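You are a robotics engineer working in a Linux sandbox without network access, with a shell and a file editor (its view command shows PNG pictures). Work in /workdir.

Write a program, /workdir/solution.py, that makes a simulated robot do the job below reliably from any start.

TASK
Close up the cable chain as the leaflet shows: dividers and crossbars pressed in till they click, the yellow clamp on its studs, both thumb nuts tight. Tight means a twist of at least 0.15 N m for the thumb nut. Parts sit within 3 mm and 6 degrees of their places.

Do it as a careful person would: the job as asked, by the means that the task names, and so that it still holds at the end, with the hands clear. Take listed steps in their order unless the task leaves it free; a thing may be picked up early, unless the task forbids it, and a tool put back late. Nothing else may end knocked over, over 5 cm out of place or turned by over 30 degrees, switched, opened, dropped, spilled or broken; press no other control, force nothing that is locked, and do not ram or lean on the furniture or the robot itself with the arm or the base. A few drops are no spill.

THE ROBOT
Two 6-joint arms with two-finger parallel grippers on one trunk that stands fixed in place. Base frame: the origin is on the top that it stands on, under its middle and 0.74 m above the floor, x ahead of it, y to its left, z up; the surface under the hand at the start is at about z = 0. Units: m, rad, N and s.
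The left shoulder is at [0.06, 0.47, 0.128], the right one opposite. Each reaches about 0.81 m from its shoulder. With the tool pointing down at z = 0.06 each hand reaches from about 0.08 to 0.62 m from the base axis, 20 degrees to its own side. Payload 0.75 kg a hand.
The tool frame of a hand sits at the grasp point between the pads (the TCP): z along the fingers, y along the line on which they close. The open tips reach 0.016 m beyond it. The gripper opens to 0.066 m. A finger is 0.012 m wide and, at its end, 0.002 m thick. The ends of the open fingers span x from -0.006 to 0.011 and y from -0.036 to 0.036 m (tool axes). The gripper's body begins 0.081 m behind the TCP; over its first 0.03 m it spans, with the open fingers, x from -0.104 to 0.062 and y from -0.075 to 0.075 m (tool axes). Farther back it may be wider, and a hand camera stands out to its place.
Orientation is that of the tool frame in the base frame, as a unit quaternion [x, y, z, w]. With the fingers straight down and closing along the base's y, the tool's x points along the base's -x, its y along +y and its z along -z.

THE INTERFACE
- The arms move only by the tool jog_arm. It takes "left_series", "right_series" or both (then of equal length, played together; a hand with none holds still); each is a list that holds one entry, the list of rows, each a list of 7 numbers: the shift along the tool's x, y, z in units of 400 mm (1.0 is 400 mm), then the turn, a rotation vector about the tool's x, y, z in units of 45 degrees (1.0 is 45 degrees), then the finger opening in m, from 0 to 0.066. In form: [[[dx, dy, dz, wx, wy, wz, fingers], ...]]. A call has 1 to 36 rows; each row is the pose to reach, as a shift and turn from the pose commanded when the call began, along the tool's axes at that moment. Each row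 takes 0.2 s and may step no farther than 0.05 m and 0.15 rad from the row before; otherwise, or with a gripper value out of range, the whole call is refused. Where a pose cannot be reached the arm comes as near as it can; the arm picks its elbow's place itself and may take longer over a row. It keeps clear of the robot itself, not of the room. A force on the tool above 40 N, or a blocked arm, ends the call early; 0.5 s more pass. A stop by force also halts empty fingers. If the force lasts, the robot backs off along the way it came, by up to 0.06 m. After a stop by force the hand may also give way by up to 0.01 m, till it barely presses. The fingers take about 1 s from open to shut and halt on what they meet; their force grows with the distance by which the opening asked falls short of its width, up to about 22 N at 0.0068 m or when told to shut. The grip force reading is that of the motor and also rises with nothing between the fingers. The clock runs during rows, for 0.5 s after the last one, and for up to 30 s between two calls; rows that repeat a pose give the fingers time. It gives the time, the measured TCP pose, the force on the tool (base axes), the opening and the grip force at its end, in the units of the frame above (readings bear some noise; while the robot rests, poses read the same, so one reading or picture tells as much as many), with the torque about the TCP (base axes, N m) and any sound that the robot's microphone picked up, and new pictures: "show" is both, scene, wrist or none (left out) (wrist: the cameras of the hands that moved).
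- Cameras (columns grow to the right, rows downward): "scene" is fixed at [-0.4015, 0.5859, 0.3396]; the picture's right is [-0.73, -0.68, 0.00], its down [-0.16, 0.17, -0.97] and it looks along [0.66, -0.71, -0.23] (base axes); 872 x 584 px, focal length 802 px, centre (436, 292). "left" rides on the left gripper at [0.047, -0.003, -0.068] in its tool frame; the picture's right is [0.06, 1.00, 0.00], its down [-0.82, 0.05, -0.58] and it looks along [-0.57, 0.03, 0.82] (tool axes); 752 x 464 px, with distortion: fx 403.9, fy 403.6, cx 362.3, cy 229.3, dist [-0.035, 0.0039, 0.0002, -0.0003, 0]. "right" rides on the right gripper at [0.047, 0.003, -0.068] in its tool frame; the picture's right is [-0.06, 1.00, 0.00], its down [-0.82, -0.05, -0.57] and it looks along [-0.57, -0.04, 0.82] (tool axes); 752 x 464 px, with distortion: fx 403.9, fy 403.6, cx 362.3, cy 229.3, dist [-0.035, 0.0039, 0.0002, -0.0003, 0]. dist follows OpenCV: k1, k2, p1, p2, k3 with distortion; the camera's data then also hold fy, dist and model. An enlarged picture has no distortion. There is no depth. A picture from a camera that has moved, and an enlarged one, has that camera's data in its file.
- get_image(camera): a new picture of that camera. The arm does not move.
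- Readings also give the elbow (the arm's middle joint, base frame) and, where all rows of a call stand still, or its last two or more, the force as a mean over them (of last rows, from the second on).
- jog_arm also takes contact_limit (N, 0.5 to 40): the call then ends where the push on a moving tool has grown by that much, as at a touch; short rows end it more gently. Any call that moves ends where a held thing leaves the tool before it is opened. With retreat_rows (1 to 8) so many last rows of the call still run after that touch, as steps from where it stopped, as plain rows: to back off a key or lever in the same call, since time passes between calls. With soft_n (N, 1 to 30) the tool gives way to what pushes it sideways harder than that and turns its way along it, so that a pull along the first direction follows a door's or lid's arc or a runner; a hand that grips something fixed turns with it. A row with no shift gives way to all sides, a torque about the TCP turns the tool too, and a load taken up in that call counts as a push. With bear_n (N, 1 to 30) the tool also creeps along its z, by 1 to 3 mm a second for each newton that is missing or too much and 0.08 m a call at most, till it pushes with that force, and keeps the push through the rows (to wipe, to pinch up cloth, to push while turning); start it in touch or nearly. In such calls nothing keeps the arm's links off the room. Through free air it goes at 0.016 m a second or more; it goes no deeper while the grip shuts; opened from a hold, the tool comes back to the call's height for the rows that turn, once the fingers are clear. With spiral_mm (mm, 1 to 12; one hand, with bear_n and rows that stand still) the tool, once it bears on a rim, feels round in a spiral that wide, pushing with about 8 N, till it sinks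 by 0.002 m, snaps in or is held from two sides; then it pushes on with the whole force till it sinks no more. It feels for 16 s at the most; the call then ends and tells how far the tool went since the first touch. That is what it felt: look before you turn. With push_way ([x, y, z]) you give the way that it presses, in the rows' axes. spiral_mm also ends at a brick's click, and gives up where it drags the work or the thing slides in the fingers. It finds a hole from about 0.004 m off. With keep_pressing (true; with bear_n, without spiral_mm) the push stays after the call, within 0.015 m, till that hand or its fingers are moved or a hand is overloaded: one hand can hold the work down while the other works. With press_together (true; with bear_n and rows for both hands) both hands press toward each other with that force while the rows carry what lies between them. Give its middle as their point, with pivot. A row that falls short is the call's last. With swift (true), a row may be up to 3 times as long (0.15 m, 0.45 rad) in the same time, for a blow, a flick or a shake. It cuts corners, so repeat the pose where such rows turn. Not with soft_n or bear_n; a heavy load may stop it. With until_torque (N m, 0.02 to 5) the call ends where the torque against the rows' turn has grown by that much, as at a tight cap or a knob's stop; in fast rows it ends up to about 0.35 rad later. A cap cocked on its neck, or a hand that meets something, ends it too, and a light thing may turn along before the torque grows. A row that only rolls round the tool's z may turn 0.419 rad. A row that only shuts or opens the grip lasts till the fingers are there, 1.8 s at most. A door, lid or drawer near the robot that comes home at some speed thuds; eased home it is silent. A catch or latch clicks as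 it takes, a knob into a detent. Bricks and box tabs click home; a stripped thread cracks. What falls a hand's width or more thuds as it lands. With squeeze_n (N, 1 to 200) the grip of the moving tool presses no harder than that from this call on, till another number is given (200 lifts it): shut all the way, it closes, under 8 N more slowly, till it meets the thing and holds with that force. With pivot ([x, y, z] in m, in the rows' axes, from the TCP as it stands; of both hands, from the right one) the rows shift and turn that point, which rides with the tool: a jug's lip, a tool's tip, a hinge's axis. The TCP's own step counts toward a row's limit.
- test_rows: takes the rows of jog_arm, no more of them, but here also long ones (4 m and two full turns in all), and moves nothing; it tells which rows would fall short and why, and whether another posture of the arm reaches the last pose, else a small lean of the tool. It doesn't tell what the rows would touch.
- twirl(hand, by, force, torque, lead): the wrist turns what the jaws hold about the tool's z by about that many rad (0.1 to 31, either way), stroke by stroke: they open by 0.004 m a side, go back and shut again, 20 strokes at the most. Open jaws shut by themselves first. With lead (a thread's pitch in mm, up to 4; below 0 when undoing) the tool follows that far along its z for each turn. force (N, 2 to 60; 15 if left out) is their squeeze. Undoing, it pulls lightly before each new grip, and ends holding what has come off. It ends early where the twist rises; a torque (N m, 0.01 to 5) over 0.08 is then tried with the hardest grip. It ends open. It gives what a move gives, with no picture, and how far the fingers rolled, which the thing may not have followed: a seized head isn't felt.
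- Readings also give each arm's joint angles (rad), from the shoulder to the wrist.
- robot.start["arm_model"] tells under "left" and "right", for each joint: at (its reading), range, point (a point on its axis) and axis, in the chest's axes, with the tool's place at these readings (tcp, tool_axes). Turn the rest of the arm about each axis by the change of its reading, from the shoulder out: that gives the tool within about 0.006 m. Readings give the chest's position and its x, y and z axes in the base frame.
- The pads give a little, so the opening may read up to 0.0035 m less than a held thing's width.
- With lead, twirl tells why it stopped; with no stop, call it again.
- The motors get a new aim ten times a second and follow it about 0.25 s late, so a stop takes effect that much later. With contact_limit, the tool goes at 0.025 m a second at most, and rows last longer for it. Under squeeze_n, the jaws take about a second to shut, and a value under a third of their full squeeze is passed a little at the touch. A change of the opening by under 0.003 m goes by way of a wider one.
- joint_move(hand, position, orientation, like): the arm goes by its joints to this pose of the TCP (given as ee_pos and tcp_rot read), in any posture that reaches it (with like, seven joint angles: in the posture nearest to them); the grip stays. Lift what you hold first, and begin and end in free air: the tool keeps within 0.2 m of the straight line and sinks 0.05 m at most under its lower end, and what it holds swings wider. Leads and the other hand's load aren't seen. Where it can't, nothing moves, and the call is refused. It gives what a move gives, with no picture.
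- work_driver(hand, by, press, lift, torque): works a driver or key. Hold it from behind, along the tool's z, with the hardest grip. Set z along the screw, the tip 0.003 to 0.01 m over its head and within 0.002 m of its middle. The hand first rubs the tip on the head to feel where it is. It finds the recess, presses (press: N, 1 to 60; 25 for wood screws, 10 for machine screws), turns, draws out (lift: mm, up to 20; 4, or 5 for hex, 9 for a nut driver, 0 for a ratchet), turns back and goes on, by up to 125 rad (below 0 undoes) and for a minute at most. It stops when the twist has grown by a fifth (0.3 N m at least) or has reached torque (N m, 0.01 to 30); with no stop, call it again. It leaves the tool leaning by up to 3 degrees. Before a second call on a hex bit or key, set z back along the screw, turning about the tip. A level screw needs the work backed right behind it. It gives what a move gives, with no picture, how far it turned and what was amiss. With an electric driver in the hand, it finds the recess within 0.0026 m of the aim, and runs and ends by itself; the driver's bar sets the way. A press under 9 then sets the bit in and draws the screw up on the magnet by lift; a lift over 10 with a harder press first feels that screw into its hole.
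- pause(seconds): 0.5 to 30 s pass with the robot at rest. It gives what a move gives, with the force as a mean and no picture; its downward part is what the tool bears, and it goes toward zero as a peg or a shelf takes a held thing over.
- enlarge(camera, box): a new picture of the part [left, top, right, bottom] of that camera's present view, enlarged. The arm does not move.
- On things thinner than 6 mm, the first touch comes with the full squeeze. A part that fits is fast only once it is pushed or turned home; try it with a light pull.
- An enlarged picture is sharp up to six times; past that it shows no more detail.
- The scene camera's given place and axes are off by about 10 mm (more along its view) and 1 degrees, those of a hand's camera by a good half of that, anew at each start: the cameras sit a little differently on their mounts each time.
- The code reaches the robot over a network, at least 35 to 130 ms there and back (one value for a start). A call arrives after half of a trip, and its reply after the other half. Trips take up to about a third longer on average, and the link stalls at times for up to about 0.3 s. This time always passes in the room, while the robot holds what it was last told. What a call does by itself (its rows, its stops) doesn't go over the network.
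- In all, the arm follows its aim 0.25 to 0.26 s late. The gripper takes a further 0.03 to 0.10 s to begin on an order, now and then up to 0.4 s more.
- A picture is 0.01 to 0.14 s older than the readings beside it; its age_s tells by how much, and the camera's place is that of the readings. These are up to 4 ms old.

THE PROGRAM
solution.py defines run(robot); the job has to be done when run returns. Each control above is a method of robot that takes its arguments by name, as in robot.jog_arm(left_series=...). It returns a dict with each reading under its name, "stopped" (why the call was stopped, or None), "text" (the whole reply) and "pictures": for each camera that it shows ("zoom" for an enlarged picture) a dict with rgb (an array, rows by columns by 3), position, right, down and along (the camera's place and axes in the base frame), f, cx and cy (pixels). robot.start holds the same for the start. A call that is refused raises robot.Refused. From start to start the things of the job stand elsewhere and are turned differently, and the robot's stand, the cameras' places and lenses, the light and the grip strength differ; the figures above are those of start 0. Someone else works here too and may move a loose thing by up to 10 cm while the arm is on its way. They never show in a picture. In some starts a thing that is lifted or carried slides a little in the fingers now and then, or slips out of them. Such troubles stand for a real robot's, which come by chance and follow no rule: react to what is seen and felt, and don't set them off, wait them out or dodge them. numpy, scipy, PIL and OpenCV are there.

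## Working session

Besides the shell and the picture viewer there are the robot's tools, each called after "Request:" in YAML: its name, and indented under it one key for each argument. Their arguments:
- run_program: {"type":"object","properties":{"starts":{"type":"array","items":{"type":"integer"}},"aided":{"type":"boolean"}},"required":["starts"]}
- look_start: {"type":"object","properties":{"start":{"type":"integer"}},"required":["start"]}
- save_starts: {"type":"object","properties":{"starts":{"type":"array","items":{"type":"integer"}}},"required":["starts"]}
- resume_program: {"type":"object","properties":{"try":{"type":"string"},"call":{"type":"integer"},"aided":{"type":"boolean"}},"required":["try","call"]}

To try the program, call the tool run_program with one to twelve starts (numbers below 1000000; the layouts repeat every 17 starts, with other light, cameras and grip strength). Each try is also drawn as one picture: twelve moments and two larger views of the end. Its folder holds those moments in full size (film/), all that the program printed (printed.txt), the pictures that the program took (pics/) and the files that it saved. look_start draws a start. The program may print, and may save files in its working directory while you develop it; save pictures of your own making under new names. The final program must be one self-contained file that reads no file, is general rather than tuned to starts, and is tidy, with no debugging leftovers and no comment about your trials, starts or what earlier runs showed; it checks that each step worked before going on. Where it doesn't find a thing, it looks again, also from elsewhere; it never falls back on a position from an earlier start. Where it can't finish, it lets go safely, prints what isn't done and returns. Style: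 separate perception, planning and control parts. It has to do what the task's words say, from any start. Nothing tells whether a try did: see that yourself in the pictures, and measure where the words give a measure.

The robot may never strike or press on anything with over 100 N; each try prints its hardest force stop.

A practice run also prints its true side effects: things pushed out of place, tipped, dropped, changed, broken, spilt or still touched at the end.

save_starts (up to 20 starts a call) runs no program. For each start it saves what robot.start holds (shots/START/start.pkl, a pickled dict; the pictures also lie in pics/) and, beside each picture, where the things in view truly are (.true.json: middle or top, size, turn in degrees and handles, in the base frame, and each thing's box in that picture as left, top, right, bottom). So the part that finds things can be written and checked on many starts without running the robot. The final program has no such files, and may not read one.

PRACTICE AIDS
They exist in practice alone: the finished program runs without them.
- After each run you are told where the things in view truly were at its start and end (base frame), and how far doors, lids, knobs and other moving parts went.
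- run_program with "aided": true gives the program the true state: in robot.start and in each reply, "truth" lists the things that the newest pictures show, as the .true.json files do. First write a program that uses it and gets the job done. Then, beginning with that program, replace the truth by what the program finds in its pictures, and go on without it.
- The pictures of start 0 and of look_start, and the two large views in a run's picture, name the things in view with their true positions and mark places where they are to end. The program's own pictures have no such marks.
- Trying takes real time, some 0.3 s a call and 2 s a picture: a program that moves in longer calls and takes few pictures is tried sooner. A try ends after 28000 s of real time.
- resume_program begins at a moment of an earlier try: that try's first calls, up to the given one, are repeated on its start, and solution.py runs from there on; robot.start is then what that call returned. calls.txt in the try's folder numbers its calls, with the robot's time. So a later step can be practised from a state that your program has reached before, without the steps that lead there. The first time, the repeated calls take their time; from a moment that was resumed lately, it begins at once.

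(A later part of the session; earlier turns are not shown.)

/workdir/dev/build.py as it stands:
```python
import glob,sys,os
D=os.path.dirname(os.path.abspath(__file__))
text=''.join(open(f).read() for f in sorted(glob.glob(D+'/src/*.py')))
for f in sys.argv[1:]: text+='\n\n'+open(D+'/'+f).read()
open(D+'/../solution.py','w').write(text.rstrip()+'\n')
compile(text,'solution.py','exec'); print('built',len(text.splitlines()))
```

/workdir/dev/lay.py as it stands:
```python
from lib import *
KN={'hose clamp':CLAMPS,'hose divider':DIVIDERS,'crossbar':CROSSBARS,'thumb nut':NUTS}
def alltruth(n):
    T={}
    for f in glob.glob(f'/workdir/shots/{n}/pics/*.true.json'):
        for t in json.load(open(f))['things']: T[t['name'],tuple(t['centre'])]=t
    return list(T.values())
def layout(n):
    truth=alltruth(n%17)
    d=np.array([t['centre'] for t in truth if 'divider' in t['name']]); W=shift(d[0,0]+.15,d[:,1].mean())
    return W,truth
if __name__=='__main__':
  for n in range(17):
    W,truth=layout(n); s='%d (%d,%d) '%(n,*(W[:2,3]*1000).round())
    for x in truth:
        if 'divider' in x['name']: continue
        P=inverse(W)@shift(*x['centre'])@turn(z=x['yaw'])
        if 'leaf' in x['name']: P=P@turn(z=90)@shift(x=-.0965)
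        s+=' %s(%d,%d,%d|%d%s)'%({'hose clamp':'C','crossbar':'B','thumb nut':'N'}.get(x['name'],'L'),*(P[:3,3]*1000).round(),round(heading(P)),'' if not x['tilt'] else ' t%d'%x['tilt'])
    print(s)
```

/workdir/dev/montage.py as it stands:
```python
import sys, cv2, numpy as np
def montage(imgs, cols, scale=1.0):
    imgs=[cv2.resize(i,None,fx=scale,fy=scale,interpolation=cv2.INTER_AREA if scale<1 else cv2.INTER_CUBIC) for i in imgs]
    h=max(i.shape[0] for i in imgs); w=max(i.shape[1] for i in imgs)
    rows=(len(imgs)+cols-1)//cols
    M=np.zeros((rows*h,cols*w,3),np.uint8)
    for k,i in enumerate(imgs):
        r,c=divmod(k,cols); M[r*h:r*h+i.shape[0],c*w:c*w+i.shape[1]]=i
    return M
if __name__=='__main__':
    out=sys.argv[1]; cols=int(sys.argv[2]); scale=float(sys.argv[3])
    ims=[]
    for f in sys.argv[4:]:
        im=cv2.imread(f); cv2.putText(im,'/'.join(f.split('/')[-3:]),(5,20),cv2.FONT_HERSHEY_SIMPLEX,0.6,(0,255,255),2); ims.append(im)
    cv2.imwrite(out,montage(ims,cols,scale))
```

```bash
cd /workdir; sed -n 2130,2510p solution.py
```

```text
        if part.kind in CLICKING:
            self.press()
        else:
            self.arm.sink(1 * MM, 4)
        self.withdraw(part)

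    def drag(self, hand, way, part):
        """Slide a part some way with the shut fingertips on its top."""
        self.touch(hand)
        self.arm.sink(1 * MM, 2)
        self.arm.slide(way, 3)
        part.placed = way @ part.placed
        self.withdraw(part)

    def inspect(self, part):
        """Step back from a part just worked on, and see where it is."""
        arm = self.arm
        above = raised(shift(z=5 * MM) @ arm.hand, WALL_TOP * MM + 0.02)
        back = 0.035 if part.kind is CROSSBARS and arm.gap < MM else 0.006
        arm.opening = max(arm.opening, 0.04)
        arm.move(self.planner.drawn_in(arm, above),
                 self.planner.viewpoint(arm, shift(z=0.008) @ above, back), step=0.025)
        self.bench.find_again(self.look(), part, (16, 6, 3))

    def centre(self, start, height):
        """Bring the open fingers back around a nut at a height where they have strayed."""
        arm, tips = self.arm, shift(z=FINGERTIP[2])
        height = max(height + 1.5 * MM, LOWEST_TIPS + 2 * MM)
        hand = shift(z=height - (start @ tips)[2, 3]) @ start
        for _ in range(3):
            miss = (arm.hand @ tips - hand @ tips)[:3, 3]
            if np.linalg.norm(miss[:2]) < 2 * MM and LOWEST_TIPS - height < miss[2] < 2.5 * MM:
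                return
            if miss[2] < 2 * MM:
                arm.move(shift(z=3.5 * MM) @ hand, step=0.02)
            arm.aim(tips, hand @ tips, 0.003, tolerance=0.7 * MM)
            arm.sink((arm.hand - hand)[2, 3])

    def tighten(self):
        """Turn on in small steps. Tells whether the nut is tight.

        A weak grip slides before the twist is high; then a lower one and some more steps will do.
        """
        arm, twists = self.arm, []
        while len(twists) < 9 or max(twists) > TIGHT_ENOUGH:
            arm.must_play([arm.command + 0.08 * WRIST_ROLL] * 4)
            twists.append(arm.twist)
            if twists[-1] > TIGHT or max(twists[:-3], default=0) > TIGHT_ENOUGH:
                return True
        return False

    def screw(self, nut, start, stroke):
        """Run a nut down its stud in strokes that begin at the pose `start`, and tighten it."""
        arm, wide = self.arm, NUTS.spans[0] + 2 * RELEASE_MARGINS[0]
        arm.opening = wide
        self.travel(shift(z=0.03) @ start)
        self.bench.find_again(self.look(), nut, (16, 6, 3))
        arm.move(shift(z=8 * MM) @ start, step=0.02)
        turned, stiff = 0.0, False
        while turned < 70:
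            self.centre(start, nut.placed[2, 3] - THREAD_PITCH * turned / (2 * np.pi))
            first = arm.joints[5]
            arm.grip(0.0)
            if not self.feels(NUTS.spans[0]):
                raise Mishap('the nut is not between the fingers')
            tight = stiff and self.tighten()
            stiff = not stiff and not arm.roll(stroke, pace=0.3, until_torque=0.15)
            if tight:
                arm.relax()
            arm.grip(wide)
            if tight:
                return self.withdraw(nut)
            turned += max(arm.joints[5] - first, 1.0)
            if arm.fingertips[2] < LOWEST_TIPS:
                self.rise(3 * MM)
            if not arm.roll(first - arm.joints[5]):
                raise Mishap('the fingers catch on something beside the nut')
        raise Mishap('the nut does not get tight')


# ======================================================================================
# The job
# ======================================================================================

# Fingertip places (mm), headings and leans of the left hand in the base frame, mirrored for the
# right one: where it looks at the bench from, and where it waits.
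OUTLOOKS = [(330, 270, 250, 90, 20), (380, 330, 250, -20, 15), (170, 100, 230, 0, 20),
            (310, 340, 250, -90, 20), (220, 230, 250, -135, 20), (340, 130, 190, -180, 15)]
PARKING = (300, 420, 220, -45, 0)
SEARCH_GRID = [(x * MM, y * MM, 0.0) for x in (90, 230, 370, 510) for y in range(-520, 521, 130)]
# A search begins at the rack, at the rests, or in the blind spot between chain and leaflet.
LIKELY_PLACES = {DIVIDERS: (RACK_X * MM, 0, 0), CROSSBARS: (-0.055, 0.33, 0),
                 CLAMPS: (0.085, -0.08, 0), NUTS: (0.085, -0.08, 0)}
SEARCH_STOPS = 80
DRAGGABLE_HEIGHT = 0.028
TRIES = 8


def attempt(step, *arguments):
    """Do a step and give what went wrong, or None.

    An unforeseen error counts as a mishap too, so that the arms are always left safe.
    """
    try:
        step(*arguments)
    except Exception as mishap:
        print(mishap)
        return mishap
    return None


class Job:
    """Surveys the bench and then fills the seats in the leaflet's order."""

    def __init__(self, robot):
        start = robot.start
        self.calibration = Calibration({
            side: Kinematics(start['arm_model'][side], start['chest position']) for side in SIDES})
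        self.bench, self.ear = Bench(self.calibration), Ear()
        self.arms = [Arm(robot, side, self.calibration, self.ear) for side in SIDES]
        self.planner = Planner(self.bench, self.arms)
        self.workers = {arm: Worker(arm, self.bench, self.planner) for arm in self.arms}
        self.busy = None
        self.open_seats = {kind: list(seats) for kind, seats in SEATS.items()}

    def mirrored(self, arm, x, y, z, yaw, lean):
        side = 1 if arm.side == 'left' else -1
        hand = downward(x * MM, side * y * MM, z * MM, side * yaw, lean)
        return inverse(self.calibration.station) @ hand

    def park(self):
        if self.busy:
            self.busy.travel(self.mirrored(self.busy.arm, *PARKING))
            self.busy = None

    def use(self, arm):
        """The arm's worker, once the other arm is out of the way."""
        if self.busy is not self.workers[arm]:
            self.park()
            self.busy = self.workers[arm]
        return self.busy

    def tour(self, arm):
        """Look around with one hand until its camera and the station are known."""
        eye, views = self.workers[arm].eye, []
        for offset in ((0, 0, 0, 0, 0), (-30, -30, -20, 15, -10), (-50, 20, 10, -20, -5)):
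            for outlook in OUTLOOKS:
                arm.move(self.mirrored(arm, *np.add(outlook, offset)))
                views.append(eye.shoot())
            arm.move(self.mirrored(arm, *PARKING))
            if eye.find_mount(views[-6::3]) and self.bench.find_station(views[-6:]):
                return views
        raise Mishap('the cable chain was not found')

    def survey(self):
        left, right = self.arms
        left.anchor()
        right.anchor()
        right.move(self.mirrored(right, *PARKING))
        views = self.tour(left) + self.tour(right)
        self.bench.find_leaflet(views)
        for kind in SEATS:
            self.bench.discover(views, kind)

    def search(self, kind, stops):
        """Look for a missing part from place to place, beginning where it was lost."""
        near = np.multiply([LIKELY_PLACES[kind], *self.bench.losses[kind]][-1], (1, 1, 0))
        grid = sorted(carry(inverse(self.calibration.station), SEARCH_GRID),
                      key=lambda point: np.linalg.norm(point - near))
        missing = self.bench.missing(kind)
        self.bench.unsought.discard(kind)
        for point, yaw in list(itertools.product([near, *grid], (180, 45)))[:stops]:
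            if lookout := self.planner.lookout(point, yaw):
                worker = self.use(lookout[0])
                worker.arm.opening = WIDE_OPEN
                if attempt(worker.travel, lookout[1]):
                    self.recover()
                self.bench.discover([worker.look()], kind, anyhow=True)
                if self.bench.missing(kind) < missing:
                    return

    def take_stock(self, kind):
        """Take a short look for a missing part, and look everywhere if no other one is left."""
        if self.bench.missing(kind) > 0 and not self.bench.movable(kind):
            self.search(kind, SEARCH_STOPS)
        elif self.bench.missing(kind) > 0 and kind in self.bench.unsought:
            self.search(kind, 4)
        if not self.bench.movable(kind):
            trouble = 'cannot be lifted' if self.bench.of(kind) else 'was not found'
            raise Impasse(f'a {kind.name} {trouble}')

    def free(self, part):
        """Drag a part that the fingers cannot get around into the open."""
        part.failed_holds = []
        for _ in range(2):
            if (freeing := self.planner.freeing(part)) is None:
                self.bench.lose(part, part.placed[:3, 3])
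                raise Mishap(f'the {part.kind.name} is out of reach')
            arm, hand, way = freeing
            worker, before = self.use(arm), part.placed
            worker.look_at(part, hand, 0.04)
            if part.kind.alike(before, part.placed, 3 * MM, 8):
                worker.drag(hand, way, part)
                return worker.inspect(part)

    def fetch(self, parts, plan_for):
        """Take up one of the parts, planning anew as long as it is not where it was seen."""
        for _ in range(6):
            plan = plan_for(parts)
            if plan is None:
                self.free(parts[0])
            elif len(plan.part.failed_holds) > 1 and plan.part.top < DRAGGABLE_HEIGHT:
                self.free(plan.part)
            elif (worker := self.use(plan.arm)).approach(plan):
                worker.pick(plan)
                return worker, plan
        raise Mishap(f'the {parts[0].kind.name} cannot be taken')

    def hand_over(self, giver):
        """Pass the load to the other hand, which takes it by its top. Gives that hand's worker."""
        (taker,) = set(self.workers.values()) - {giver}
        hand, between, grip = self.planner.handover(giver.arm, giver.grip, taker.arm,
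                                                    giver.load.kind)
        giver.travel(hand)
        try:
            taker.take_over(giver, between, grip)
        finally:
            self.busy, holder = (giver, taker) if taker.load else (taker, giver)
            attempt(self.busy.back_off)
            self.use(holder.arm)
        return taker

    def shelve(self, worker, plan):
        """Put the part just taken on the rack, turning it upright if the plan has no goal."""
        if plan.goal is None:
            self.hand_over(worker).put_away()
        else:
            worker.lay_down(plan.goal)

    def candidates(self, kind):
        """The loose parts to choose from: one that lies in the chain has to be taken first."""
        parts = self.bench.movable(kind)
        return [part for part in parts if kind in CLICKING and abs(part.placed[0, 3]) < 0.06
                and -0.25 < part.placed[1, 3] < 0.2] or parts

    def deliver(self, kind, seat):
        """Bring a part into the mouth of a seat, by way of the rack if need be."""
        for part in self.planner.in_the_way(kind, seat):
            self.shelve(*self.fetch([part], self.planner.set_aside))
        for _ in range(5):
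            worker, plan = self.fetch(self.candidates(kind),
                                      lambda parts: self.planner.delivery(parts, seat))
            if plan.final:
                worker.insert(plan.goal)
                if kind is DIVIDERS:
                    worker.press()
                part = worker.release()
                if kind is CLAMPS:
                    part.placed = seat
                if kind is not NUTS and not self.ear.has_clicked:
                    worker.inspect(part)
                return part
            self.shelve(worker, plan)
        raise Mishap(f'the {kind.name} cannot be brought to its place')

    @staticmethod
    def in_mouth(part, seat):
        """Whether a part needs nothing more than to be pressed or screwed home."""
        lowered = shift(z=-np.clip((part.placed - seat)[2, 3], 0, part.kind.engaged)) @ part.placed
        return not part.stuck and part.kind.alike(lowered, seat, 3 * MM, 8)

    def is_home(self, part, seat):
        if part.kind in CLICKING:
            return self.ear.has_clicked
        return part.kind.alike(part.placed, seat, 2.5 * MM, 4)

    def press_at(self, part, seat, along=0.0):
        """Press once on a part in its seat, some share of the way from its middle to an end."""
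        kind = part.kind
        point = carry(seat, (0, along * kind.radius * (kind is not DIVIDERS), kind.model.high[2]))
        point[2] += max(0.0, (part.placed - seat)[2, 3])
        yaw = heading(seat) + kind.holds[0][3]
        arm, hand = self.planner.touching(point, (yaw, yaw + 180), part) or (None, None)
        if arm:
            self.use(arm).press_on(hand, part)
        return arm

    def press_home(self, part, seat):
        """Press on a part in the mouth of its seat, in the middle and then toward its ends."""
        kind = part.kind
        for along in (0.0, 0.7, -0.7):
            if self.is_home(part, seat):
                return
            if not self.in_mouth(part, seat):
                raise Mishap(f'the {kind.name} is not in its place')
            if self.press_at(part, seat, along) and not self.ear.has_clicked:
                self.busy.inspect(part)
        if not self.is_home(part, seat):
            part.stuck = True
            if part.astray and kind.flank:
                part.placed = part.placed @ turn(y=180)
            raise Mishap(f'the {kind.name} does not go home')

    def screw_home(self, nut, seat):
        arm, start, stroke = self.planner.strokes(seat[:3, 3] + (0, 0, 4 * MM))
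        worker = self.use(arm)
        worker.screw(nut, start, stroke)
        nut.placed = seat
        worker.inspect(nut)
        if not self.is_home(nut, seat):
            raise Mishap('the nut is not down on the clamp')

    def fit_part(self, kind, seat):
        """Put one part in its seat and make it fast."""
        self.take_stock(kind)
        begun = [part for part in self.bench.of(kind) if self.in_mouth(part, seat)]
        part = begun[0] if begun else self.deliver(kind, seat)
        (self.screw_home if kind is NUTS else self.press_home)(part, seat)
        part.placed = seat
        self.bench.loose.remove(part)
        self.bench.fitted.append(part)

    def recover(self):
        """After a mishap: put down what is still held, open the fingers and lift the hand."""
        worker = self.busy
        if worker is None:
            return
        arm, part = worker.arm, worker.load
        if worker.holds_load:
            attempt(worker.put_away)
        if worker.load:
            self.bench.lose(part, arm.fingertips)
            worker.load = None
        arm.anchor()
        arm.grip(min(max(arm.opening, arm.gap + 2 * RELEASE_MARGINS[-1]), WIDE_OPEN))
        arm.unwind()
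        if arm.fingertips[2] < TRAVEL_HEIGHT - 5 * MM:
            worker.rise(TRAVEL_HEIGHT - arm.fingertips[2])

    def persist(self, step, *arguments):
        """Do a step, trying again after mishaps. Tells whether that succeeded."""
        self.ear.await_click()
        for _ in range(TRIES):
            mishap = attempt(step, *arguments)
            if mishap is None or isinstance(mishap, Impasse):
                return mishap is None
            attempt(self.recover)
        return False

    def has_popped(self):
        """Whether fewer parts were heard to snap in and stay than have been fitted."""
        return self.ear.snapped_in < sum(part.kind in CLICKING for part in self.bench.fitted)

    def work(self):
        self.survey()
        for kind, seats in self.open_seats.items():
            seats[:] = [seat for seat in seats if not self.persist(self.fit_part, kind, seat)]
            for part in self.bench.fitted:
                if part.kind is kind and kind in CLICKING and self.has_popped():
                    self.persist(self.press_at, part, part.placed)
            if seats:
                break

    def report(self):
        undone = [f'{len(seats)} {kind.name}(s)'
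                  for kind, seats in self.open_seats.items() if seats]
        undone += ['a part that popped out again'] * self.has_popped()
        print(f'Not fitted: {", ".join(undone)}.' if undone else 'The cable chain is closed up.')


def run(robot):
    job = Job(robot)
    attempt(job.work)
    job.persist(job.park)
    job.report()
```

```bash
cd /workdir; cat runs/073_start305/printed.txt; awk 'NR>=440 && NR<=620' runs/073_start305/calls.txt | cut -c1-110 | grep -n -i "get_image" | head -80; cat dev/pm.py; cat dev/tc.sh; cat dev/ev2.sh
```

```text
a thumb nut is not where it was
a thumb nut is not where it was
a thumb nut is not where it was
a thumb nut is not where it was
a thumb nut is not where it was
a thumb nut is not where it was
a thumb nut was not found
Not fitted: 1 thumb nut(s).
15:454 650.4 s get_image
17:456 654.4 s get_image
22:461 663.6 s get_image
25:464 680.6 s get_image
28:467 694.9 s get_image
31:470 708.7 s get_image
37:476 719.0 s get_image
40:479 734.2 s get_image
43:482 748.6 s get_image
46:485 762.5 s get_image
51:490 771.9 s get_image
54:493 788.8 s get_image
57:496 803.1 s get_image
60:499 815.5 s get_image
63:502 830.7 s get_image
65:504 840.0 s get_image
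67:506 848.2 s get_image
69:508 851.1 s get_image
71:510 858.5 s get_image
73:512 868.2 s get_image
76:515 878.5 s get_image
79:518 889.8 s get_image
81:520 901.7 s get_image
83:522 911.3 s get_image
86:525 924.9 s get_image
88:527 932.0 s get_image
90:529 944.2 s get_image
95:534 954.1 s get_image
98:537 971.1 s get_image
101:540 985.7 s get_image
104:543 998.2 s get_image
107:546 1011.9 s get_image
109:548 1020.2 s get_image
111:550 1025.7 s get_image
113:552 1028.0 s get_image
116:555 1037.7 s get_image
118:557 1046.7 s get_image
121:560 1058.7 s get_image
123:562 1066.4 s get_image
126:565 1075.7 s get_image
128:567 1084.9 s get_image
131:570 1096.5 s get_image
133:572 1102.9 s get_image
135:574 1112.1 s get_image
140:579 1119.4 s get_image
143:582 1134.9 s get_image
146:585 1147.8 s get_image
149:588 1159.3 s get_image
152:591 1173.0 s get_image
154:593 1181.3 s get_image
156:595 1186.5 s get_image
158:597 1188.6 s get_image
161:600 1198.3 s get_image
163:602 1207.4 s get_image
166:605 1219.8 s get_image
168:607 1228.0 s get_image
171:610 1237.7 s get_image
173:612 1247.3 s get_image
176:615 1259.6 s get_image
178:617 1266.2 s get_image
180:619 1276.0 s get_image
import sys,glob,cv2,pickle
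from montage import montage
ims=[]
for a in sys.argv[2:]:
    run,p=a.split(':'); d=glob.glob('/workdir/runs/'+run+'*')[0]
    n=len([x for x in pickle.load(open(d+'/snaps.pkl','rb')) if x['tag']=='pic']); fs=sorted(glob.glob(d+'/pics/*.png')); fs=fs[len(fs)-n:]
    for k in p.split(','):
        im=cv2.imread(fs[int(k)-1]); cv2.putText(im,run[-6:]+' p'+k,(5,20),cv2.FONT_HERSHEY_SIMPLEX,0.6,(0,255,255),2); ims.append(im)
cv2.imwrite('/tmp/m.png',montage(ims,2 if len(ims)<5 else 3,float(sys.argv[1])))
#!/bin/bash
awk -F'[][ ]' -v a=$2 -v b=$3 '$2>=a && $2<=b' /workdir/runs/$1/trace.txt | grep -v "${4:-sight}" | tr -s ' ' | cut -c1-150
grep -h "=====\|DROPPED\|TRUTH\|MISHAP\|found\|SEARCH\|TOOK\|OVERTURNED\|heard\|Error\|left the tool\|force\|reach" /workdir/runs/$1*/trace.txt | tr -s ' ' | sed 's/array//g; s/\[ /[/g' | cut -c1-${2:-130}
```

```bash
cd /workdir; sed -n 1,12p runs/073_start305/calls.txt | cut -c1-250; ls runs/073_start305/pics | head; ls runs/073_start305/pics | tail -5; cat dev/spy.py; cat dev/m1.py
```

```text
1 0.8 s joint_move
2 1.7 s joint_move
3 4.2 s jog_arm
4 8.2 s jog_arm
5 8.3 s get_image
6 13.0 s jog_arm
7 13.2 s get_image
8 15.8 s jog_arm
9 15.9 s get_image
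10 19.8 s jog_arm
11 19.9 s get_image
12 22.4 s jog_arm
000_left.json
000_left.png
000_right.json
000_right.png
000_scene.json
000_scene.png
006_left.json
006_left.png
008_left.json
008_left.png
867_left.png
870_left.json
870_left.png
873_left.json
873_left.png
import pickle, time, traceback
np.set_printoptions(precision=1,suppress=True,linewidth=220)
def tw(t): v=twist_of(t); return np.r_[v[:3]*1000,np.degrees(v[3:])]
def extra(r):
    return ' | '.join(l for l in r['text'].split('\n') if not l.startswith(('left_','right_','stopped','chest','time_s','left joints','right joints')))
TRACE=open('trace.txt','w'); SPY=None; LIMIT=1400
def say(*a):
    print('[%d %.0fs p%d]'%(len(SPY.log),SPY.last['time_s'],SPY.pics),*a,file=TRACE,flush=True)
class Spy:
    def __init__(s,r):
        global SPY; SPY=s; s._r=r; s.start=r.start; s.Refused=r.Refused; s.log=[]; s.last=r.start; s.pics=0
    def __getattr__(s,name):
        def call(**kw):
            if s.last['time_s']>LIMIT: raise TimeoutError
            r=getattr(s._r,name)(**kw); s.last=r if 'time_s' in r else s.last; s.pics+=len(r.get('pictures',{}))
            s.log.append((name,kw,{**{k:v for k,v in r.items() if k!='pictures'},'shown':list(r.get('pictures',{}))}))
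            if name not in('get_image','test_rows') and (r['stopped'] or 'heard' in r['text'] or 'reach' in r['text']): say('   !',(r['stopped'] or '')[:90],extra(r)[:160] if not r['stopped'] else r.get('heard'))
            return r
        return call
    def save(s): pickle.dump(s.log,open('log.pkl','wb'))
def hook(cls,name,after=None,before=None):
    f=getattr(cls,name)
    def g(self,*a,**k):
        if before: before(self,*a,**k)
        r=f(self,*a,**k)
        if after: after(self,r,*a,**k)
        return r
    setattr(cls,name,g)
KINDS=list(SEATS); SNAPS=[]; JOB=None
def state(job):
    c=job.calibration; b=job.bench; P=lambda L:[(KINDS.index(p.kind),p.placed,p.failed_holds) for p in L]
    return dict(cal=(c.state.copy(),c.doubt.copy(),c.first_guess,dict(c.last_joints)),loose=P(b.loose),fitted=P(b.fitted),leaflet=b.leaflet,
        arms=[dict(opening=a.opening,bias=a.bias.copy(),command=a.command,joints=a.joints,gap=a.gap) for a in job.arms],
        workers=[(w.eye.mount,w.load and KINDS.index(w.load.kind),w.grip) for w in job.workers.values()],busy=job.busy and job.arms.index(job.busy.arm),
        sounds=list(job.ear.sounds),call=len(SPY.log),pic=SPY.pics)
def restore(job,st):
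    c=job.calibration; b=job.bench; c.state,c.doubt,c.first_guess,c.last_joints=pickle.loads(pickle.dumps(st['cal']))
    def P(L):
        out=[]
        for k,pl,f in L: out.append(Part(KINDS[k],pl)); out[-1].failed_holds=list(f)
        return out
    b.loose,b.fitted,b.leaflet=P(st['loose']),P(st['fitted']),st['leaflet']
    job.ear.sounds[:]=st.get('sounds',['snap']*sum(p.kind in CLICKING for p in b.fitted))
    for a,d in zip(job.arms,st['arms']): a.__dict__.update(pickle.loads(pickle.dumps(d)))
    for w,(m,l,g) in zip(job.workers.values(),st['workers']): w.eye.mount,w.grip=m,g; w.load=None if l is None else Part(KINDS[l],np.eye(4))
    job.busy=None if st['busy'] is None else job.workers[job.arms[st['busy']]]
    for k,seats in job.open_seats.items(): seats[:]=[s for s in seats if not any(p.kind is k and np.allclose(p.placed[:3,3],s[:3,3],atol=.004) for p in b.fitted)]
def keep(job): global JOB; JOB=job
hook(Job,'__init__',lambda j,r,*a: keep(j))
hook(Eye,'shoot',lambda e,r: SNAPS.append(dict(state(JOB),side=e.arm.side,tag='pic')))
def _fit_part(j,kind,seat): SNAPS.append(dict(state(j),tag='part')); say('=====',kind.name,seat[:3,3]*1000)
hook(Job,'fit_part',before=_fit_part)
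hook(Job,'survey',lambda j,r: say('survey',tw(j.calibration.station),[j.bench.missing(k) for k in KINDS],'leaflet',None if j.bench.leaflet is None else tw(j.bench.leaflet),*['\n    %s %s'%(p.kind.name,tw(p.placed)) for p in j.bench.loose if p.kind is not DIVIDERS]))
def _learn(b,view,fit):
    if fit.count: say('    sight %.2f %d'%(fit.support,fit.count),tw(inverse(fit.placed)@view.hand)[:3]-tw(view.hand)[:3])
hook(Bench,'_learn',before=_learn)
QUIET=[]
hook(Bench,'discover',lambda b,r,views,kind,**k: [JOB.busy and say('    found',p.kind.name,tw(p.placed),'tilt %.0f'%tilt(p.placed)) for p in b.loose[QUIET.pop():]],lambda b,*a,**k: QUIET.append(len(b.loose)))
hook(Bench,'fit',lambda b,r,view,part,*a,**k: b.calibration.last_joints and JOB.busy and not QUIET and say('    fit',part.kind.name,*(('%.2f %d'%(r.support,r.count),'at',r.placed[:3,3]*1000,'change',tw(inverse(part.placed)@r.placed)) if r else ('NONE at',part.placed[:3,3]*1000))))
hook(Worker,'approach',before=lambda w,p: say(' approach',w.arm.side,'cost %.1f margin %.0f final %s'%(p.cost,p.margin*1000,p.final),'part',p.part.placed[:3,3]*1000,'hold',carry(inverse(p.grip),FINGERTIP)*1000,'yaw %.0f>%.0f lean %.0f'%(heading(p.grasp@DOWN),heading(p.goal@inverse(p.grip)@DOWN),np.degrees(np.arcsin((p.goal@inverse(p.grip))[2,0]))) if p.goal is not None else 'OVERTURNED'))
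hook(Worker,'pick',lambda w,r,p: say(' picked gap %.1f'%(w.arm.gap*1000),tw(w.grip@inverse(p.grip))))
GOAL=None
def _ins(w,goal): global GOAL; GOAL=goal
hook(Worker,'insert',before=_ins); hook(Worker,'lay_down',before=_ins)
def _rel(a):
    w=JOB.workers[a]
    return ('load',np.r_[(a.hand@w.grip-GOAL)[:3,3]*1000,np.degrees(rotvec_of(a.hand@w.grip@inverse(GOAL)))]) if w.load and GOAL is not None else ('tips',a.fingertips*1000)
N0=0
def _aim0(a,*x,**k): global N0; N0=len(SPY.log)
hook(Arm,'aim',lambda a,r,held,goal,radius,**k: say('    aim %d calls'%(len(SPY.log)-N0),a.landing(held,goal,radius)[0]*1000),_aim0)
hook(Arm,'sink',lambda a,r,depth,force=0: say('    sink %.1f %dN'%(depth*1000,force),*_rel(a),'F',np.array(a.reply[a.side+'_wrist_force'])))
hook(Arm,'roll',lambda a,r,angle,**k: angle>0 and say('    roll',r,'j %.2f twist %.2f gap %.1f'%(a.joints[5],a.twist,a.gap*1000),carry(a.hand,(0,0,.016))*1000))
hook(Worker,'tighten',lambda w,r: say('  tighten',r,'twist %.2f'%w.arm.twist))
for _n in ('release','lay_down','press_on','inspect','screw'): hook(Worker,_n,before=lambda w,*a,_n=_n: say(' ',_n))
hook(Job,'recover',before=lambda j: say(' RECOVER')); hook(Job,'search',before=lambda j,k,n: say(' SEARCH',k.name,np.multiply([LIKELY_PLACES[k],*j.bench.losses[k]][-1],1000)))
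_mi=Mishap.__init__
def _mishap(s,*a): _mi(s,*a); say(' MISHAP',*a)
Mishap.__init__=_mishap
_attempt=attempt
def attempt(step,*a):
    r=_attempt(step,*a)
    if r is not None and not isinstance(r,Mishap): say('Error',''.join(traceback.format_exception(r)))
    return r
_run=run
def run(robot):
    robot=Spy(robot); t=time.process_time()
    try: (globals().get('go') or _run)(robot)
    except Exception as e: say(traceback.format_exc()); print('CRASH',repr(e))
    finally:
        robot.save(); pickle.dump(SNAPS,open('snaps.pkl','wb')); print('calls',len(robot.log),'pics',robot.pics,'cpu %.0f'%(time.process_time()-t))
hook(Arm,'move',lambda a,r,*h,**k: say('    move',a.side[0],'off',(a.hand-h[-1])[:3,3]*1000,'bias',(a.bias*1000).round()))
hook(Arm,'meets_itself',lambda a,r,h: r and say('    self-collision',h[:3,3]*1000))
hook(Worker,'take_over',lambda w,r,g,b,grip: say(' TOOK OVER gap %.1f %.1f'%(w.arm.gap*1000,g.arm.gap*1000),tw(inverse(g.arm.hand@b)@w.arm.hand),w.arm.joints,g.arm.joints))
hook(Planner,'way_out',lambda p,r,part: r.any() and say('    way out',r*1000))
LIMIT=1900; SEARCH_STOPS=30
```

```bash
cd /workdir/dev; sed -n 395,500p ../runs/073_start305/calls.txt | tr '\n' ';' | cut -c1-3000; echo; ls ../runs/073_start305/pics/*.png | wc -l; grep -c get_image ../runs/073_start305/calls.txt; python3 - <<'E'
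import glob,cv2
from montage import montage
d='/workdir/runs/073_start305'
calls=[l.split() for l in open(d+'/calls.txt')]
pics=[(int(c[0]),c[1]) for c in calls if c[3]=='get_image']
fs=sorted(glob.glob(d+'/pics/*.png'))[3:]
print(len(pics),len(fs))
ims=[]
for (n,t),f in zip(pics,fs):
    if 450<=n<=503:
        im=cv2.imread(f); cv2.putText(im,'%d %s %s'%(n,t,f[-14:]),(5,20),cv2.FONT_HERSHEY_SIMPLEX,0.6,(0,255,255),2); ims.append(im)
cv2.imwrite('/tmp/m.png',montage(ims[:15],3,0.62))
E
```

```text
395 533.2 s jog_arm;396 534.6 s jog_arm;397 539.5 s jog_arm;398 539.6 s get_image;399 541.5 s jog_arm;400 541.6 s get_image;401 543.0 s jog_arm;402 544.0 s jog_arm;403 544.8 s jog_arm;404 545.9 s jog_arm;405 547.1 s jog_arm;406 553.8 s jog_arm;407 553.9 s get_image;408 555.4 s jog_arm;409 556.4 s jog_arm;410 557.6 s jog_arm;411 562.8 s jog_arm;412 563.8 s jog_arm;413 566.8 s jog_arm;414 568.1 s jog_arm;415 571.9 s jog_arm;416 573.1 s jog_arm;417 576.2 s jog_arm;418 577.4 s jog_arm;419 581.2 s jog_arm;420 582.3 s jog_arm;421 585.4 s jog_arm;422 586.4 s jog_arm;423 590.2 s jog_arm;424 591.3 s jog_arm;425 594.3 s jog_arm;426 595.5 s jog_arm;427 599.4 s jog_arm;428 600.6 s jog_arm;429 603.6 s jog_arm;430 604.9 s jog_arm;431 610.3 s jog_arm;432 611.6 s jog_arm;433 614.6 s jog_arm;434 615.8 s jog_arm;435 622.1 s jog_arm;436 623.3 s jog_arm;437 626.4 s jog_arm;438 627.6 s jog_arm;439 631.8 s jog_arm;440 632.9 s jog_arm;441 635.9 s jog_arm;442 637.1 s jog_arm;443 638.5 s jog_arm;444 639.4 s joint_move;445 640.4 s jog_arm;446 641.4 s jog_arm;447 642.6 s jog_arm;448 644.1 s jog_arm;449 645.5 s jog_arm;450 646.3 s jog_arm;451 647.5 s jog_arm;452 649.0 s jog_arm;453 650.3 s jog_arm;454 650.4 s get_image;455 654.3 s jog_arm;456 654.4 s get_image;457 658.6 s joint_move;458 659.7 s jog_arm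;459 660.5 s jog_arm;460 663.5 s jog_arm;461 663.6 s get_image;462 675.0 s jog_arm;463 680.5 s jog_arm;464 680.6 s get_image;465 692.7 s jog_arm;466 694.8 s jog_arm;467 694.9 s get_image;468 703.0 s jog_arm;469 708.5 s jog_arm;470 708.7 s get_image;471 713.1 s joint_move;472 714.1 s jog_arm;473 714.9 s jog_arm;474 716.0 s jog_arm;475 718.8 s jog_arm;476 719.0 s get_image;477 728.5 s jog_arm;478 734.1 s jog_arm;479 734.2 s get_image;480 746.4 s jog_arm;481 748.5 s jog_arm;482 748.6 s get_image;483 756.5 s jog_arm;484 762.4 s jog_arm;485 762.5 s get_image;486 766.9 s joint_move;487 767.9 s jog_arm;488 768.7 s jog_arm;489 771.7 s jog_arm;490 771.9 s get_image;491 783.1 s jog_arm;492 788.7 s jog_arm;493 788.8 s get_image;494 800.9 s jog_arm;495 803.0 s jog_arm;496 803.1 s get_image;497 813.4 s jog_arm;498 815.4 s jog_arm;499 815.5 s get_image;500 825.0 s jog_arm;

213
210
210 210
```

View /tmp/m.png

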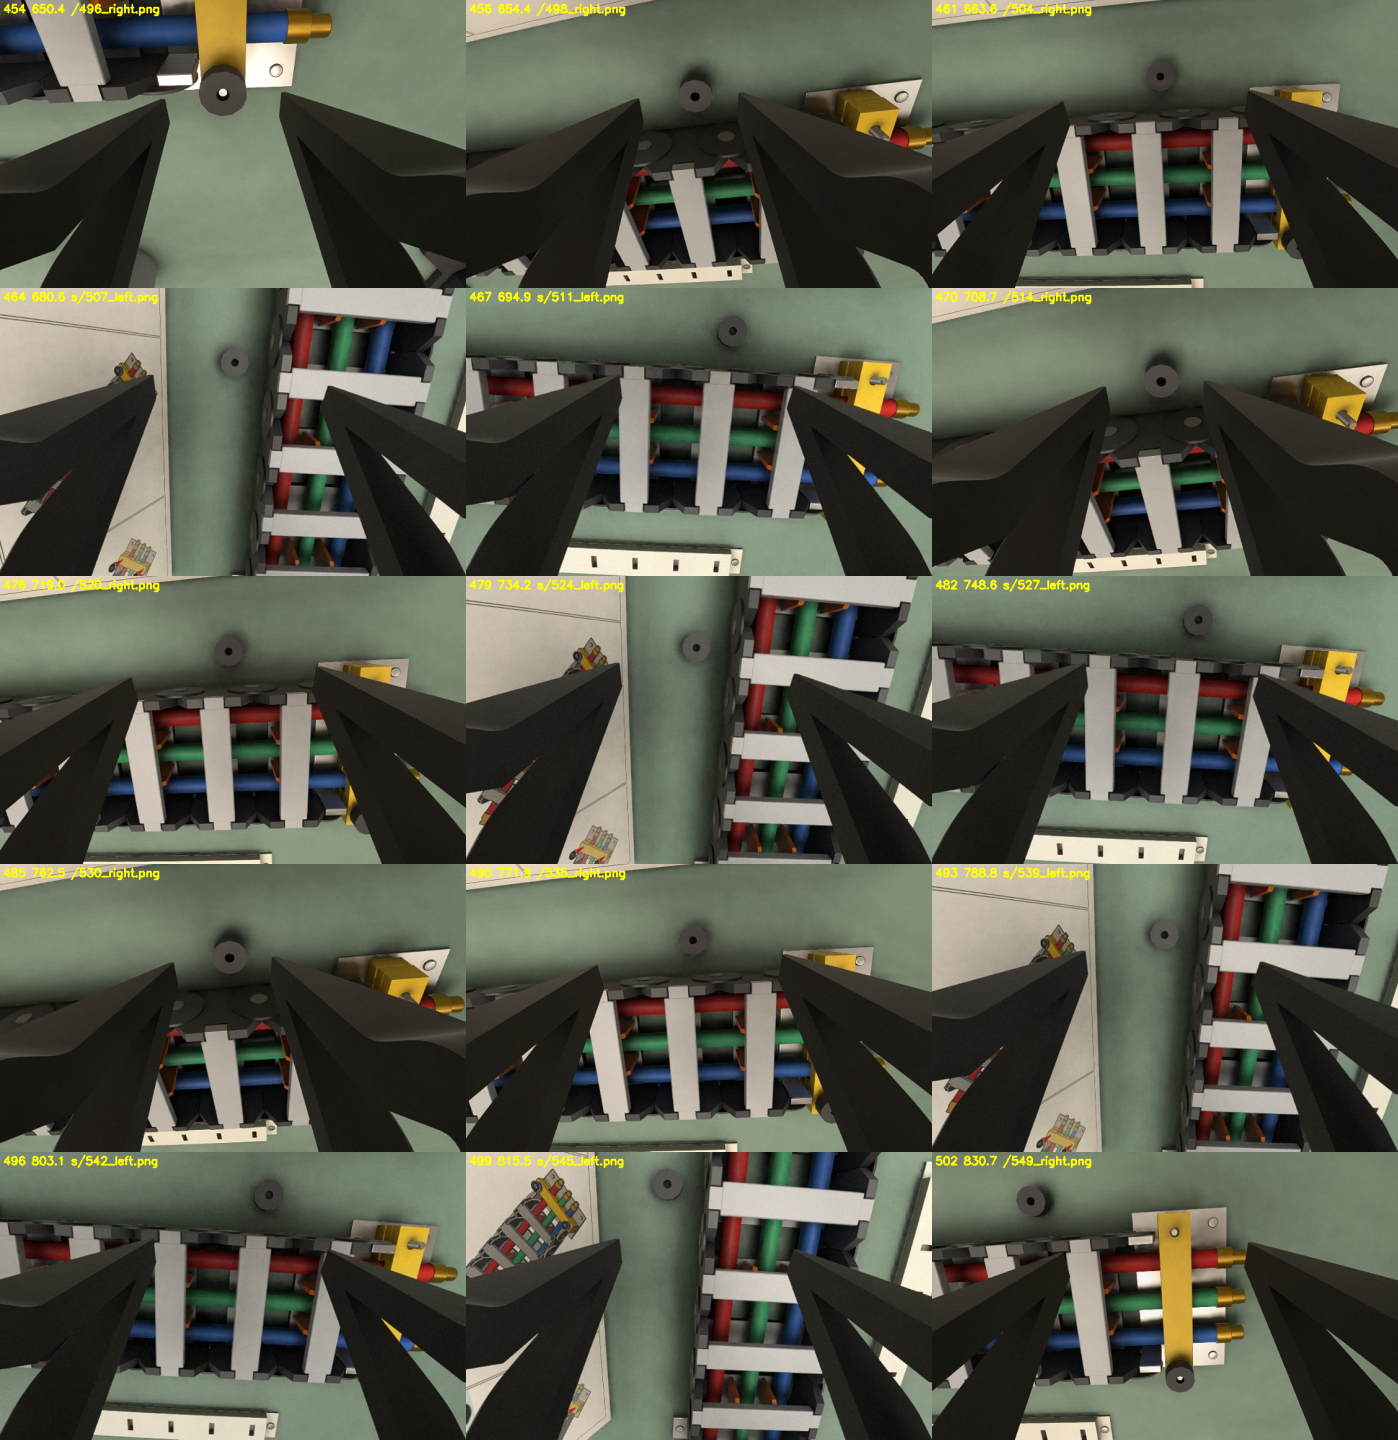

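```bash
cd /workdir/dev; cp -r src src_073; echo "LIMIT=790; SEARCH_STOPS=30" > m2.py; python3 build.py spy.py m2.py; cat rp.py | head -60; cat t77.py
```

```text
built 2603
from lay import *
KINDS=list(SEATS)
class FR: pass
_src=open(D+'/spy.py').read(); exec(_src[_src.index('def restore'):_src.index('def keep')])
class Run:
    def __init__(s,name):
        s.dir=glob.glob('/workdir/runs/'+name+'*')[0]; s.n=int(s.dir.split('start')[-1])
        s.snaps=[x for x in pickle.load(open(s.dir+'/snaps.pkl','rb')) if x['tag']=='pic']
        fs=sorted(glob.glob(s.dir+'/pics/*.png')); s.files=fs[len(fs)-len(s.snaps):]
        R=FR(); R.start=pickle.load(open(f'/workdir/shots/{s.n%17}/start.pkl','rb')); s.job=Job(R)
    def view(s,p):
        """state just after picture p (1-based) was taken, and its view"""
        st=s.snaps[p-1]; restore(s.job,st); w=s.job.workers[s.job.arms[SIDES.index(st['side'])]]
        return w,View(w.eye,load(s.files[p-1]))
def crop(view,model,placed,known,size=170,scale=4,draw=True):
    g=view.ground; c=view.picture.project(carry(g@placed,np.zeros(3)))
    im=overlay(view.picture,[(model,g@placed)]+view.before_camera(known),g,which=(0,) if draw else (),scale=scale)
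    x0=int(np.clip(c[0]-size/2,0,752-size)); y0=int(np.clip(c[1]-size/2,0,464-size))
    return im[y0*scale:(y0+size)*scale,x0*scale:(x0+size)*scale]
from rp import *
import os
def replay(name,target):
    R=Run(name); n=R.n; st=FR(); st.start=pickle.load(open(f'/workdir/shots/{n%17}/start.pkl','rb')); job=Job(st); B=job.bench; allv=[]; msg=''
    for a in (0,1):
        arm=job.arms[a]; eye=job.workers[arm].eye; vs=[]; pics=[load(R.files[p]) for p in range(6*a,6*a+6)]
        g=1.0
        if target:
            im=np.vstack([p.rgb[::4,::4].reshape(-1,3) for p in pics]); L=np.log(im+12); gr=L[:,1]-0.5*(L[:,0]+L[:,2])
            g=target/np.median(im[(gr>0.07)&(gr<0.25)&(im.mean(1)>60)],0).max()
        for p,pic in zip(range(6*a,6*a+6),pics):
            d=R.snaps[p]['arms'][a]; arm.joints,arm.gap=d['joints'],d['gap']
            pic.rgb=np.clip(pic.rgb*g,0,255).astype(np.float32); pic.soft=cv2.GaussianBlur(pic.rgb,(0,0),0.7); vs.append(View(eye,pic))
        if not (eye.find_mount(vs[::3]) and B.find_station(vs)): return 'NO STATION '+arm.side
        allv+=vs
    B.find_leaflet(allv)
    for k in KINDS: B.discover(allv,k)
    W,truth=layout(n); T=[(KN[x['name']],inverse(W)@shift(*x['centre'])) for x in truth if x['name'] in KN]
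    for p in B.loose:
        d=min(apart(P,p.placed)[0] for k,P in T if k is p.kind)
        if d>0.015 or p.kind is DIVIDERS and d>0.001: msg+=' OFF %s %s by %.0f'%(p.kind.name,(p.placed[:3,3]*1000).round(),d*1000)
    return '%s leaf %s st %s%s'%([B.missing(k) for k in KINDS],None if B.leaflet is None else (B.leaflet[:2,3]*1000-R.snaps[12]['leaflet'][:2,3]*1000).round(),(tw(inverse(W)@job.calibration.station)[:3]).round(),msg)
names=[os.path.basename(d) for d in sorted(glob.glob('/workdir/runs/0*')) if sys.argv[1]<=os.path.basename(d)<=sys.argv[2] and os.path.exists(d+'/snaps.pkl')]
for name in names[int(sys.argv[3])::2]:
    for target in map(int,sys.argv[4].split(',')):
        try: print(name,target,replay(name,target),flush=True)
        except Exception as e: print(name,target,repr(e))
```

Request:
run_program:
  starts: [305]

```text
start 305: the program ran to its end; ended at 796 s after 487 calls; force stops 0; side effects: none; picture: runs/074_start305/film.png
truly, at the start (base frame, m): hose clamp middle [0.446, -0.299, 0.009], turned -160.0 degrees; hose divider middle [0.155, 0.185, 0.026], turned 0.0 degrees; hose divider middle [0.155, 0.141, 0.026], turned 0.0 degrees; hose divider middle [0.155, 0.097, 0.026], turned 0.0 degrees; hose divider middle [0.155, 0.053, 0.026], turned 0.0 degrees; hose divider middle [0.155, 0.009, 0.026], turned 0.0 degrees; hose divider middle [0.155, -0.035, 0.026], turned 0.0 degrees; crossbar middle [0.072, 0.318, 0.004], turned 24.0 degrees; crossbar middle [0.198, 0.408, 0.012], turned 0.0 degrees; crossbar middle [0.242, 0.403, 0.012], turned 1.0 degrees; crossbar middle [0.302, 0.408, 0.012], turned -1.0 degrees; crossbar middle [0.423, 0.367, 0.004], turned -13.0 degrees; thumb nut middle [0.37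, -0.235, 0.008], turned 99.0 degrees; thumb nut middle [0.394, -0.027, 0.008], turned -125.0 degrees; cable chain leaflet middle [0.55, 0.009, 0.133], turned -89.0 degrees
truly, at the end (base frame, m): hose clamp middle [0.305, -0.14, 0.025], turned -90.0 degrees; hose divider middle [0.322, 0.165, 0.023], turned -90.0 degrees; hose divider middle [0.288, 0.165, 0.023], turned 90.0 degrees; hose divider middle [0.288, -0.075, 0.023], turned -90.0 degrees; hose divider middle [0.322, 0.045, 0.023], turned -90.0 degrees; hose divider middle [0.288, 0.045, 0.023], turned 90.0 degrees; hose divider middle [0.322, -0.075, 0.023], turned -90.0 degrees; crossbar middle [0.305, 0.105, 0.05], turned 90.0 degrees; crossbar middle [0.305, 0.165, 0.05], turned -90.0 degrees; crossbar middle [0.305, 0.045, 0.05], turned 90.0 degrees; crossbar middle [0.305, -0.015, 0.05], turned 90.0 degrees; crossbar middle [0.305, -0.075, 0.05], turned 90.0 degrees; thumb nut middle [0.394, -0.027, 0.008], turned -125.0 degrees; cable chain leaflet middle [0.55, 0.009, 0.133], turned -89.0 degrees
a thumb nut is not where it was
a thumb nut is not where it was
a thumb nut is not where it was






























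Not fitted: 1 thumb nut(s).
calls 487 pics 87 cpu 109
```

```bash
cd /workdir/dev; ./tc.sh 074_start305 445 490 "xxxx" | grep -v "TimeoutError\|Traceback\|File \|^ *\^" | head -90; cat lay.py | head -60
```

```text
[445 642s p75] move r off [-0. -1.2 1. ] bias [ 2. 0. 2. -1. -2. 2.]
[446 647s p75] move l off [0.7 0.6 0.1] bias [-0. -2. 3. -0. -2. -1.]
[447 647s p76] sight 0.53 432 [-0.1 -0.8 0.9]
[447 647s p76] sight 0.52 436 [-0.1 -0.8 0.9]
[449 661s p76] move l off [0.9 0.3 0.6] bias [ 0. -2. 5. -1. -2. 1.]
[450 661s p77] sight 0.68 694 [-0.6 -1.2 -0.4]
[450 661s p77] found thumb nut [ 88.7 -102. 8.2 -0.6 0.3 -5.1] tilt 1
[451 668s p77] move l off [ 0.1 -1.2 0.1] bias [-3. -4. 5. 2. -4. -3.]
[451 668s p77] approach right cost 0.2 margin 6 final True part [ 88.7 -102. 8.2] hold [-2.5 0. -2. ] yaw 175>105 lean 0
[452 674s p77] move r off [-1.1 1.4 8.2] bias [ 0. 0. 2. -1. -2. 1.]
[453 674s p78] sight 0.74 514 [-0.4 0.1 -0.2]
[453 674s p78] fit thumb nut NONE at [ 88.7 -102. 8.2]
[453 674s p78] MISHAP a thumb nut is not where it was
[453 674s p78] RECOVER
[457 680s p78] move r off [ 0.2 0.1 -0.4] bias [ 0. 0. -1. 0. 1. 0.]
[457 680s p78] ===== thumb nut [ 58. -215. 42.]
[457 680s p78] SEARCH thumb nut [ 88.7 -102. 8.2]
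[458 683s p78] move r off [-1.3 -0.7 2.1] bias [ 0. 2. -2. -2. -0. -0.]
[459 683s p79] sight 0.62 610 [0.2 0.1 0.4]
[460 693s p79] move r off [ 1. 0.2 -0.2] bias [ 0. 1. -1. -2. 1. 1.]
[461 699s p79] move l off [2.5 0.9 1.3] bias [-2. -5. 9. 1. -6. -2.]
[462 699s p80] sight 0.54 436 [ 0.5 -0.2 1.1]
[462 699s p80] sight 0.57 439 [ 0.5 -0.2 1. ]
[464 712s p80] move l off [0.9 0.2 0.6] bias [-1. -5. 9. 0. -6. -1.]
[465 712s p81] sight 0.67 708 [-0.5 0.2 -0.9]
[465 712s p81] found thumb nut [ 88.7 -101.9 8.3 -0.2 0.5 -5.4] tilt 1
[466 719s p81] move l off [-1.3 -1. -1.7] bias [-3. -4. 9. 0. -5. -4.]
[466 719s p81] approach right cost 0.2 margin 6 final True part [ 88.7 -101.9 8.3] hold [-2.5 0. -2. ] yaw 175>105 lean 0
[467 724s p81] move r off [0.5 1.2 8.2] bias [-1. 1. -1. -2. 1. 1.]
[468 724s p82] sight 0.74 508 [-0.3 -0.2 -0.3]
[468 724s p82] fit thumb nut NONE at [ 88.7 -101.9 8.3]
[468 724s p82] MISHAP a thumb nut is not where it was
[468 724s p82] RECOVER
[472 731s p82] move r off [ 0.2 0.1 -0.3] bias [ 0. 0. -1. 0. 1. 0.]
[472 731s p82] ===== thumb nut [ 58. -215. 42.]
[472 731s p82] SEARCH thumb nut [ 88.7 -101.9 8.3]
[473 733s p82] move r off [-0.3 0.2 1.2] bias [-0. 1. -1. -0. 1. -1.]
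[474 733s p83] sight 0.61 558 [ 0.3 0.4 -0.1]
[475 743s p83] move r off [0.3 0.6 0.2] bias [-1. 1. -0. 0. 1. -1.]
[476 749s p83] move l off [ 1.4 2. -0.8] bias [-2. -4. 9. 2. -5. -3.]
[477 749s p84] sight 0.57 454 [0.6 0.1 1. ]
[479 762s p84] move l off [ 1.5 1. -1. ] bias [ 0. -4. 7. -0. -5. -2.]
[480 762s p85] sight 0.67 674 [-0.4 -0.3 -0.6]
[482 774s p85] move l off [0.6 0. 0.4] bias [ 0. -4. 7. 1. -5. -2.]
[483 774s p86] sight 0.65 597 [ 0.7 -0.1 0.9]
[484 782s p86] move l off [-1.2 -0.6 -1.2] bias [-0. -2. 7. 1. -3. -3.]
[485 788s p86] move r off [-1.3 -0.9 -1.1] bias [-2. 1. -1. -0. -1. -2.]
[486 788s p87] sight 0.78 589 [0.2 0.2 0.5]
[487 796s p87] move r off [ 1.1 -0.4 -0.8] bias [-1. -1. 0. 1. -1. -1.]
[487 796s p87] RECOVER
[487 796s p87] ===== thumb nut [ 58. -215. 42.]
[487 796s p87] SEARCH thumb nut [ 88.7 -101.9 8.3]
[487 796s p87] RECOVER
[487 796s p87] RECOVER
[487 796s p87] ===== thumb nut [ 58. -215. 42.]
[487 796s p87] SEARCH thumb nut [ 88.7 -101.9 8.3]
[487 796s p87] RECOVER
[487 796s p87] RECOVER
[487 796s p87] ===== thumb nut [ 58. -215. 42.]
[487 796s p87] SEARCH thumb nut [ 88.7 -101.9 8.3]
[487 796s p87] RECOVER
[487 796s p87] RECOVER
[487 796s p87] ===== thumb nut [ 58. -215. 42.]
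[487 796s p87] SEARCH thumb nut [ 88.7 -101.9 8.3]
[487 796s p87] RECOVER
[487 796s p87] RECOVER
[487 796s p87] RECOVER
[487 796s p87] RECOVER
[487 796s p87] RECOVER
[487 796s p87] RECOVER
[487 796s p87] RECOVER
[487 796s p87] RECOVER
[487 796s p87] RECOVER
[487 796s p87] RECOVER
from lib import *
KN={'hose clamp':CLAMPS,'hose divider':DIVIDERS,'crossbar':CROSSBARS,'thumb nut':NUTS}
def alltruth(n):
    T={}
    for f in glob.glob(f'/workdir/shots/{n}/pics/*.true.json'):
        for t in json.load(open(f))['things']: T[t['name'],tuple(t['centre'])]=t
    return list(T.values())
def layout(n):
    truth=alltruth(n%17)
    d=np.array([t['centre'] for t in truth if 'divider' in t['name']]); W=shift(d[0,0]+.15,d[:,1].mean())
    return W,truth
if __name__=='__main__':
  for n in range(17):
    W,truth=layout(n); s='%d (%d,%d) '%(n,*(W[:2,3]*1000).round())
    for x in truth:
        if 'divider' in x['name']: continue
        P=inverse(W)@shift(*x['centre'])@turn(z=x['yaw'])
        if 'leaf' in x['name']: P=P@turn(z=90)@shift(x=-.0965)
        s+=' %s(%d,%d,%d|%d%s)'%({'hose clamp':'C','crossbar':'B','thumb nut':'N'}.get(x['name'],'L'),*(P[:3,3]*1000).round(),round(heading(P)),'' if not x['tilt'] else ' t%d'%x['tilt'])
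    print(s)
```

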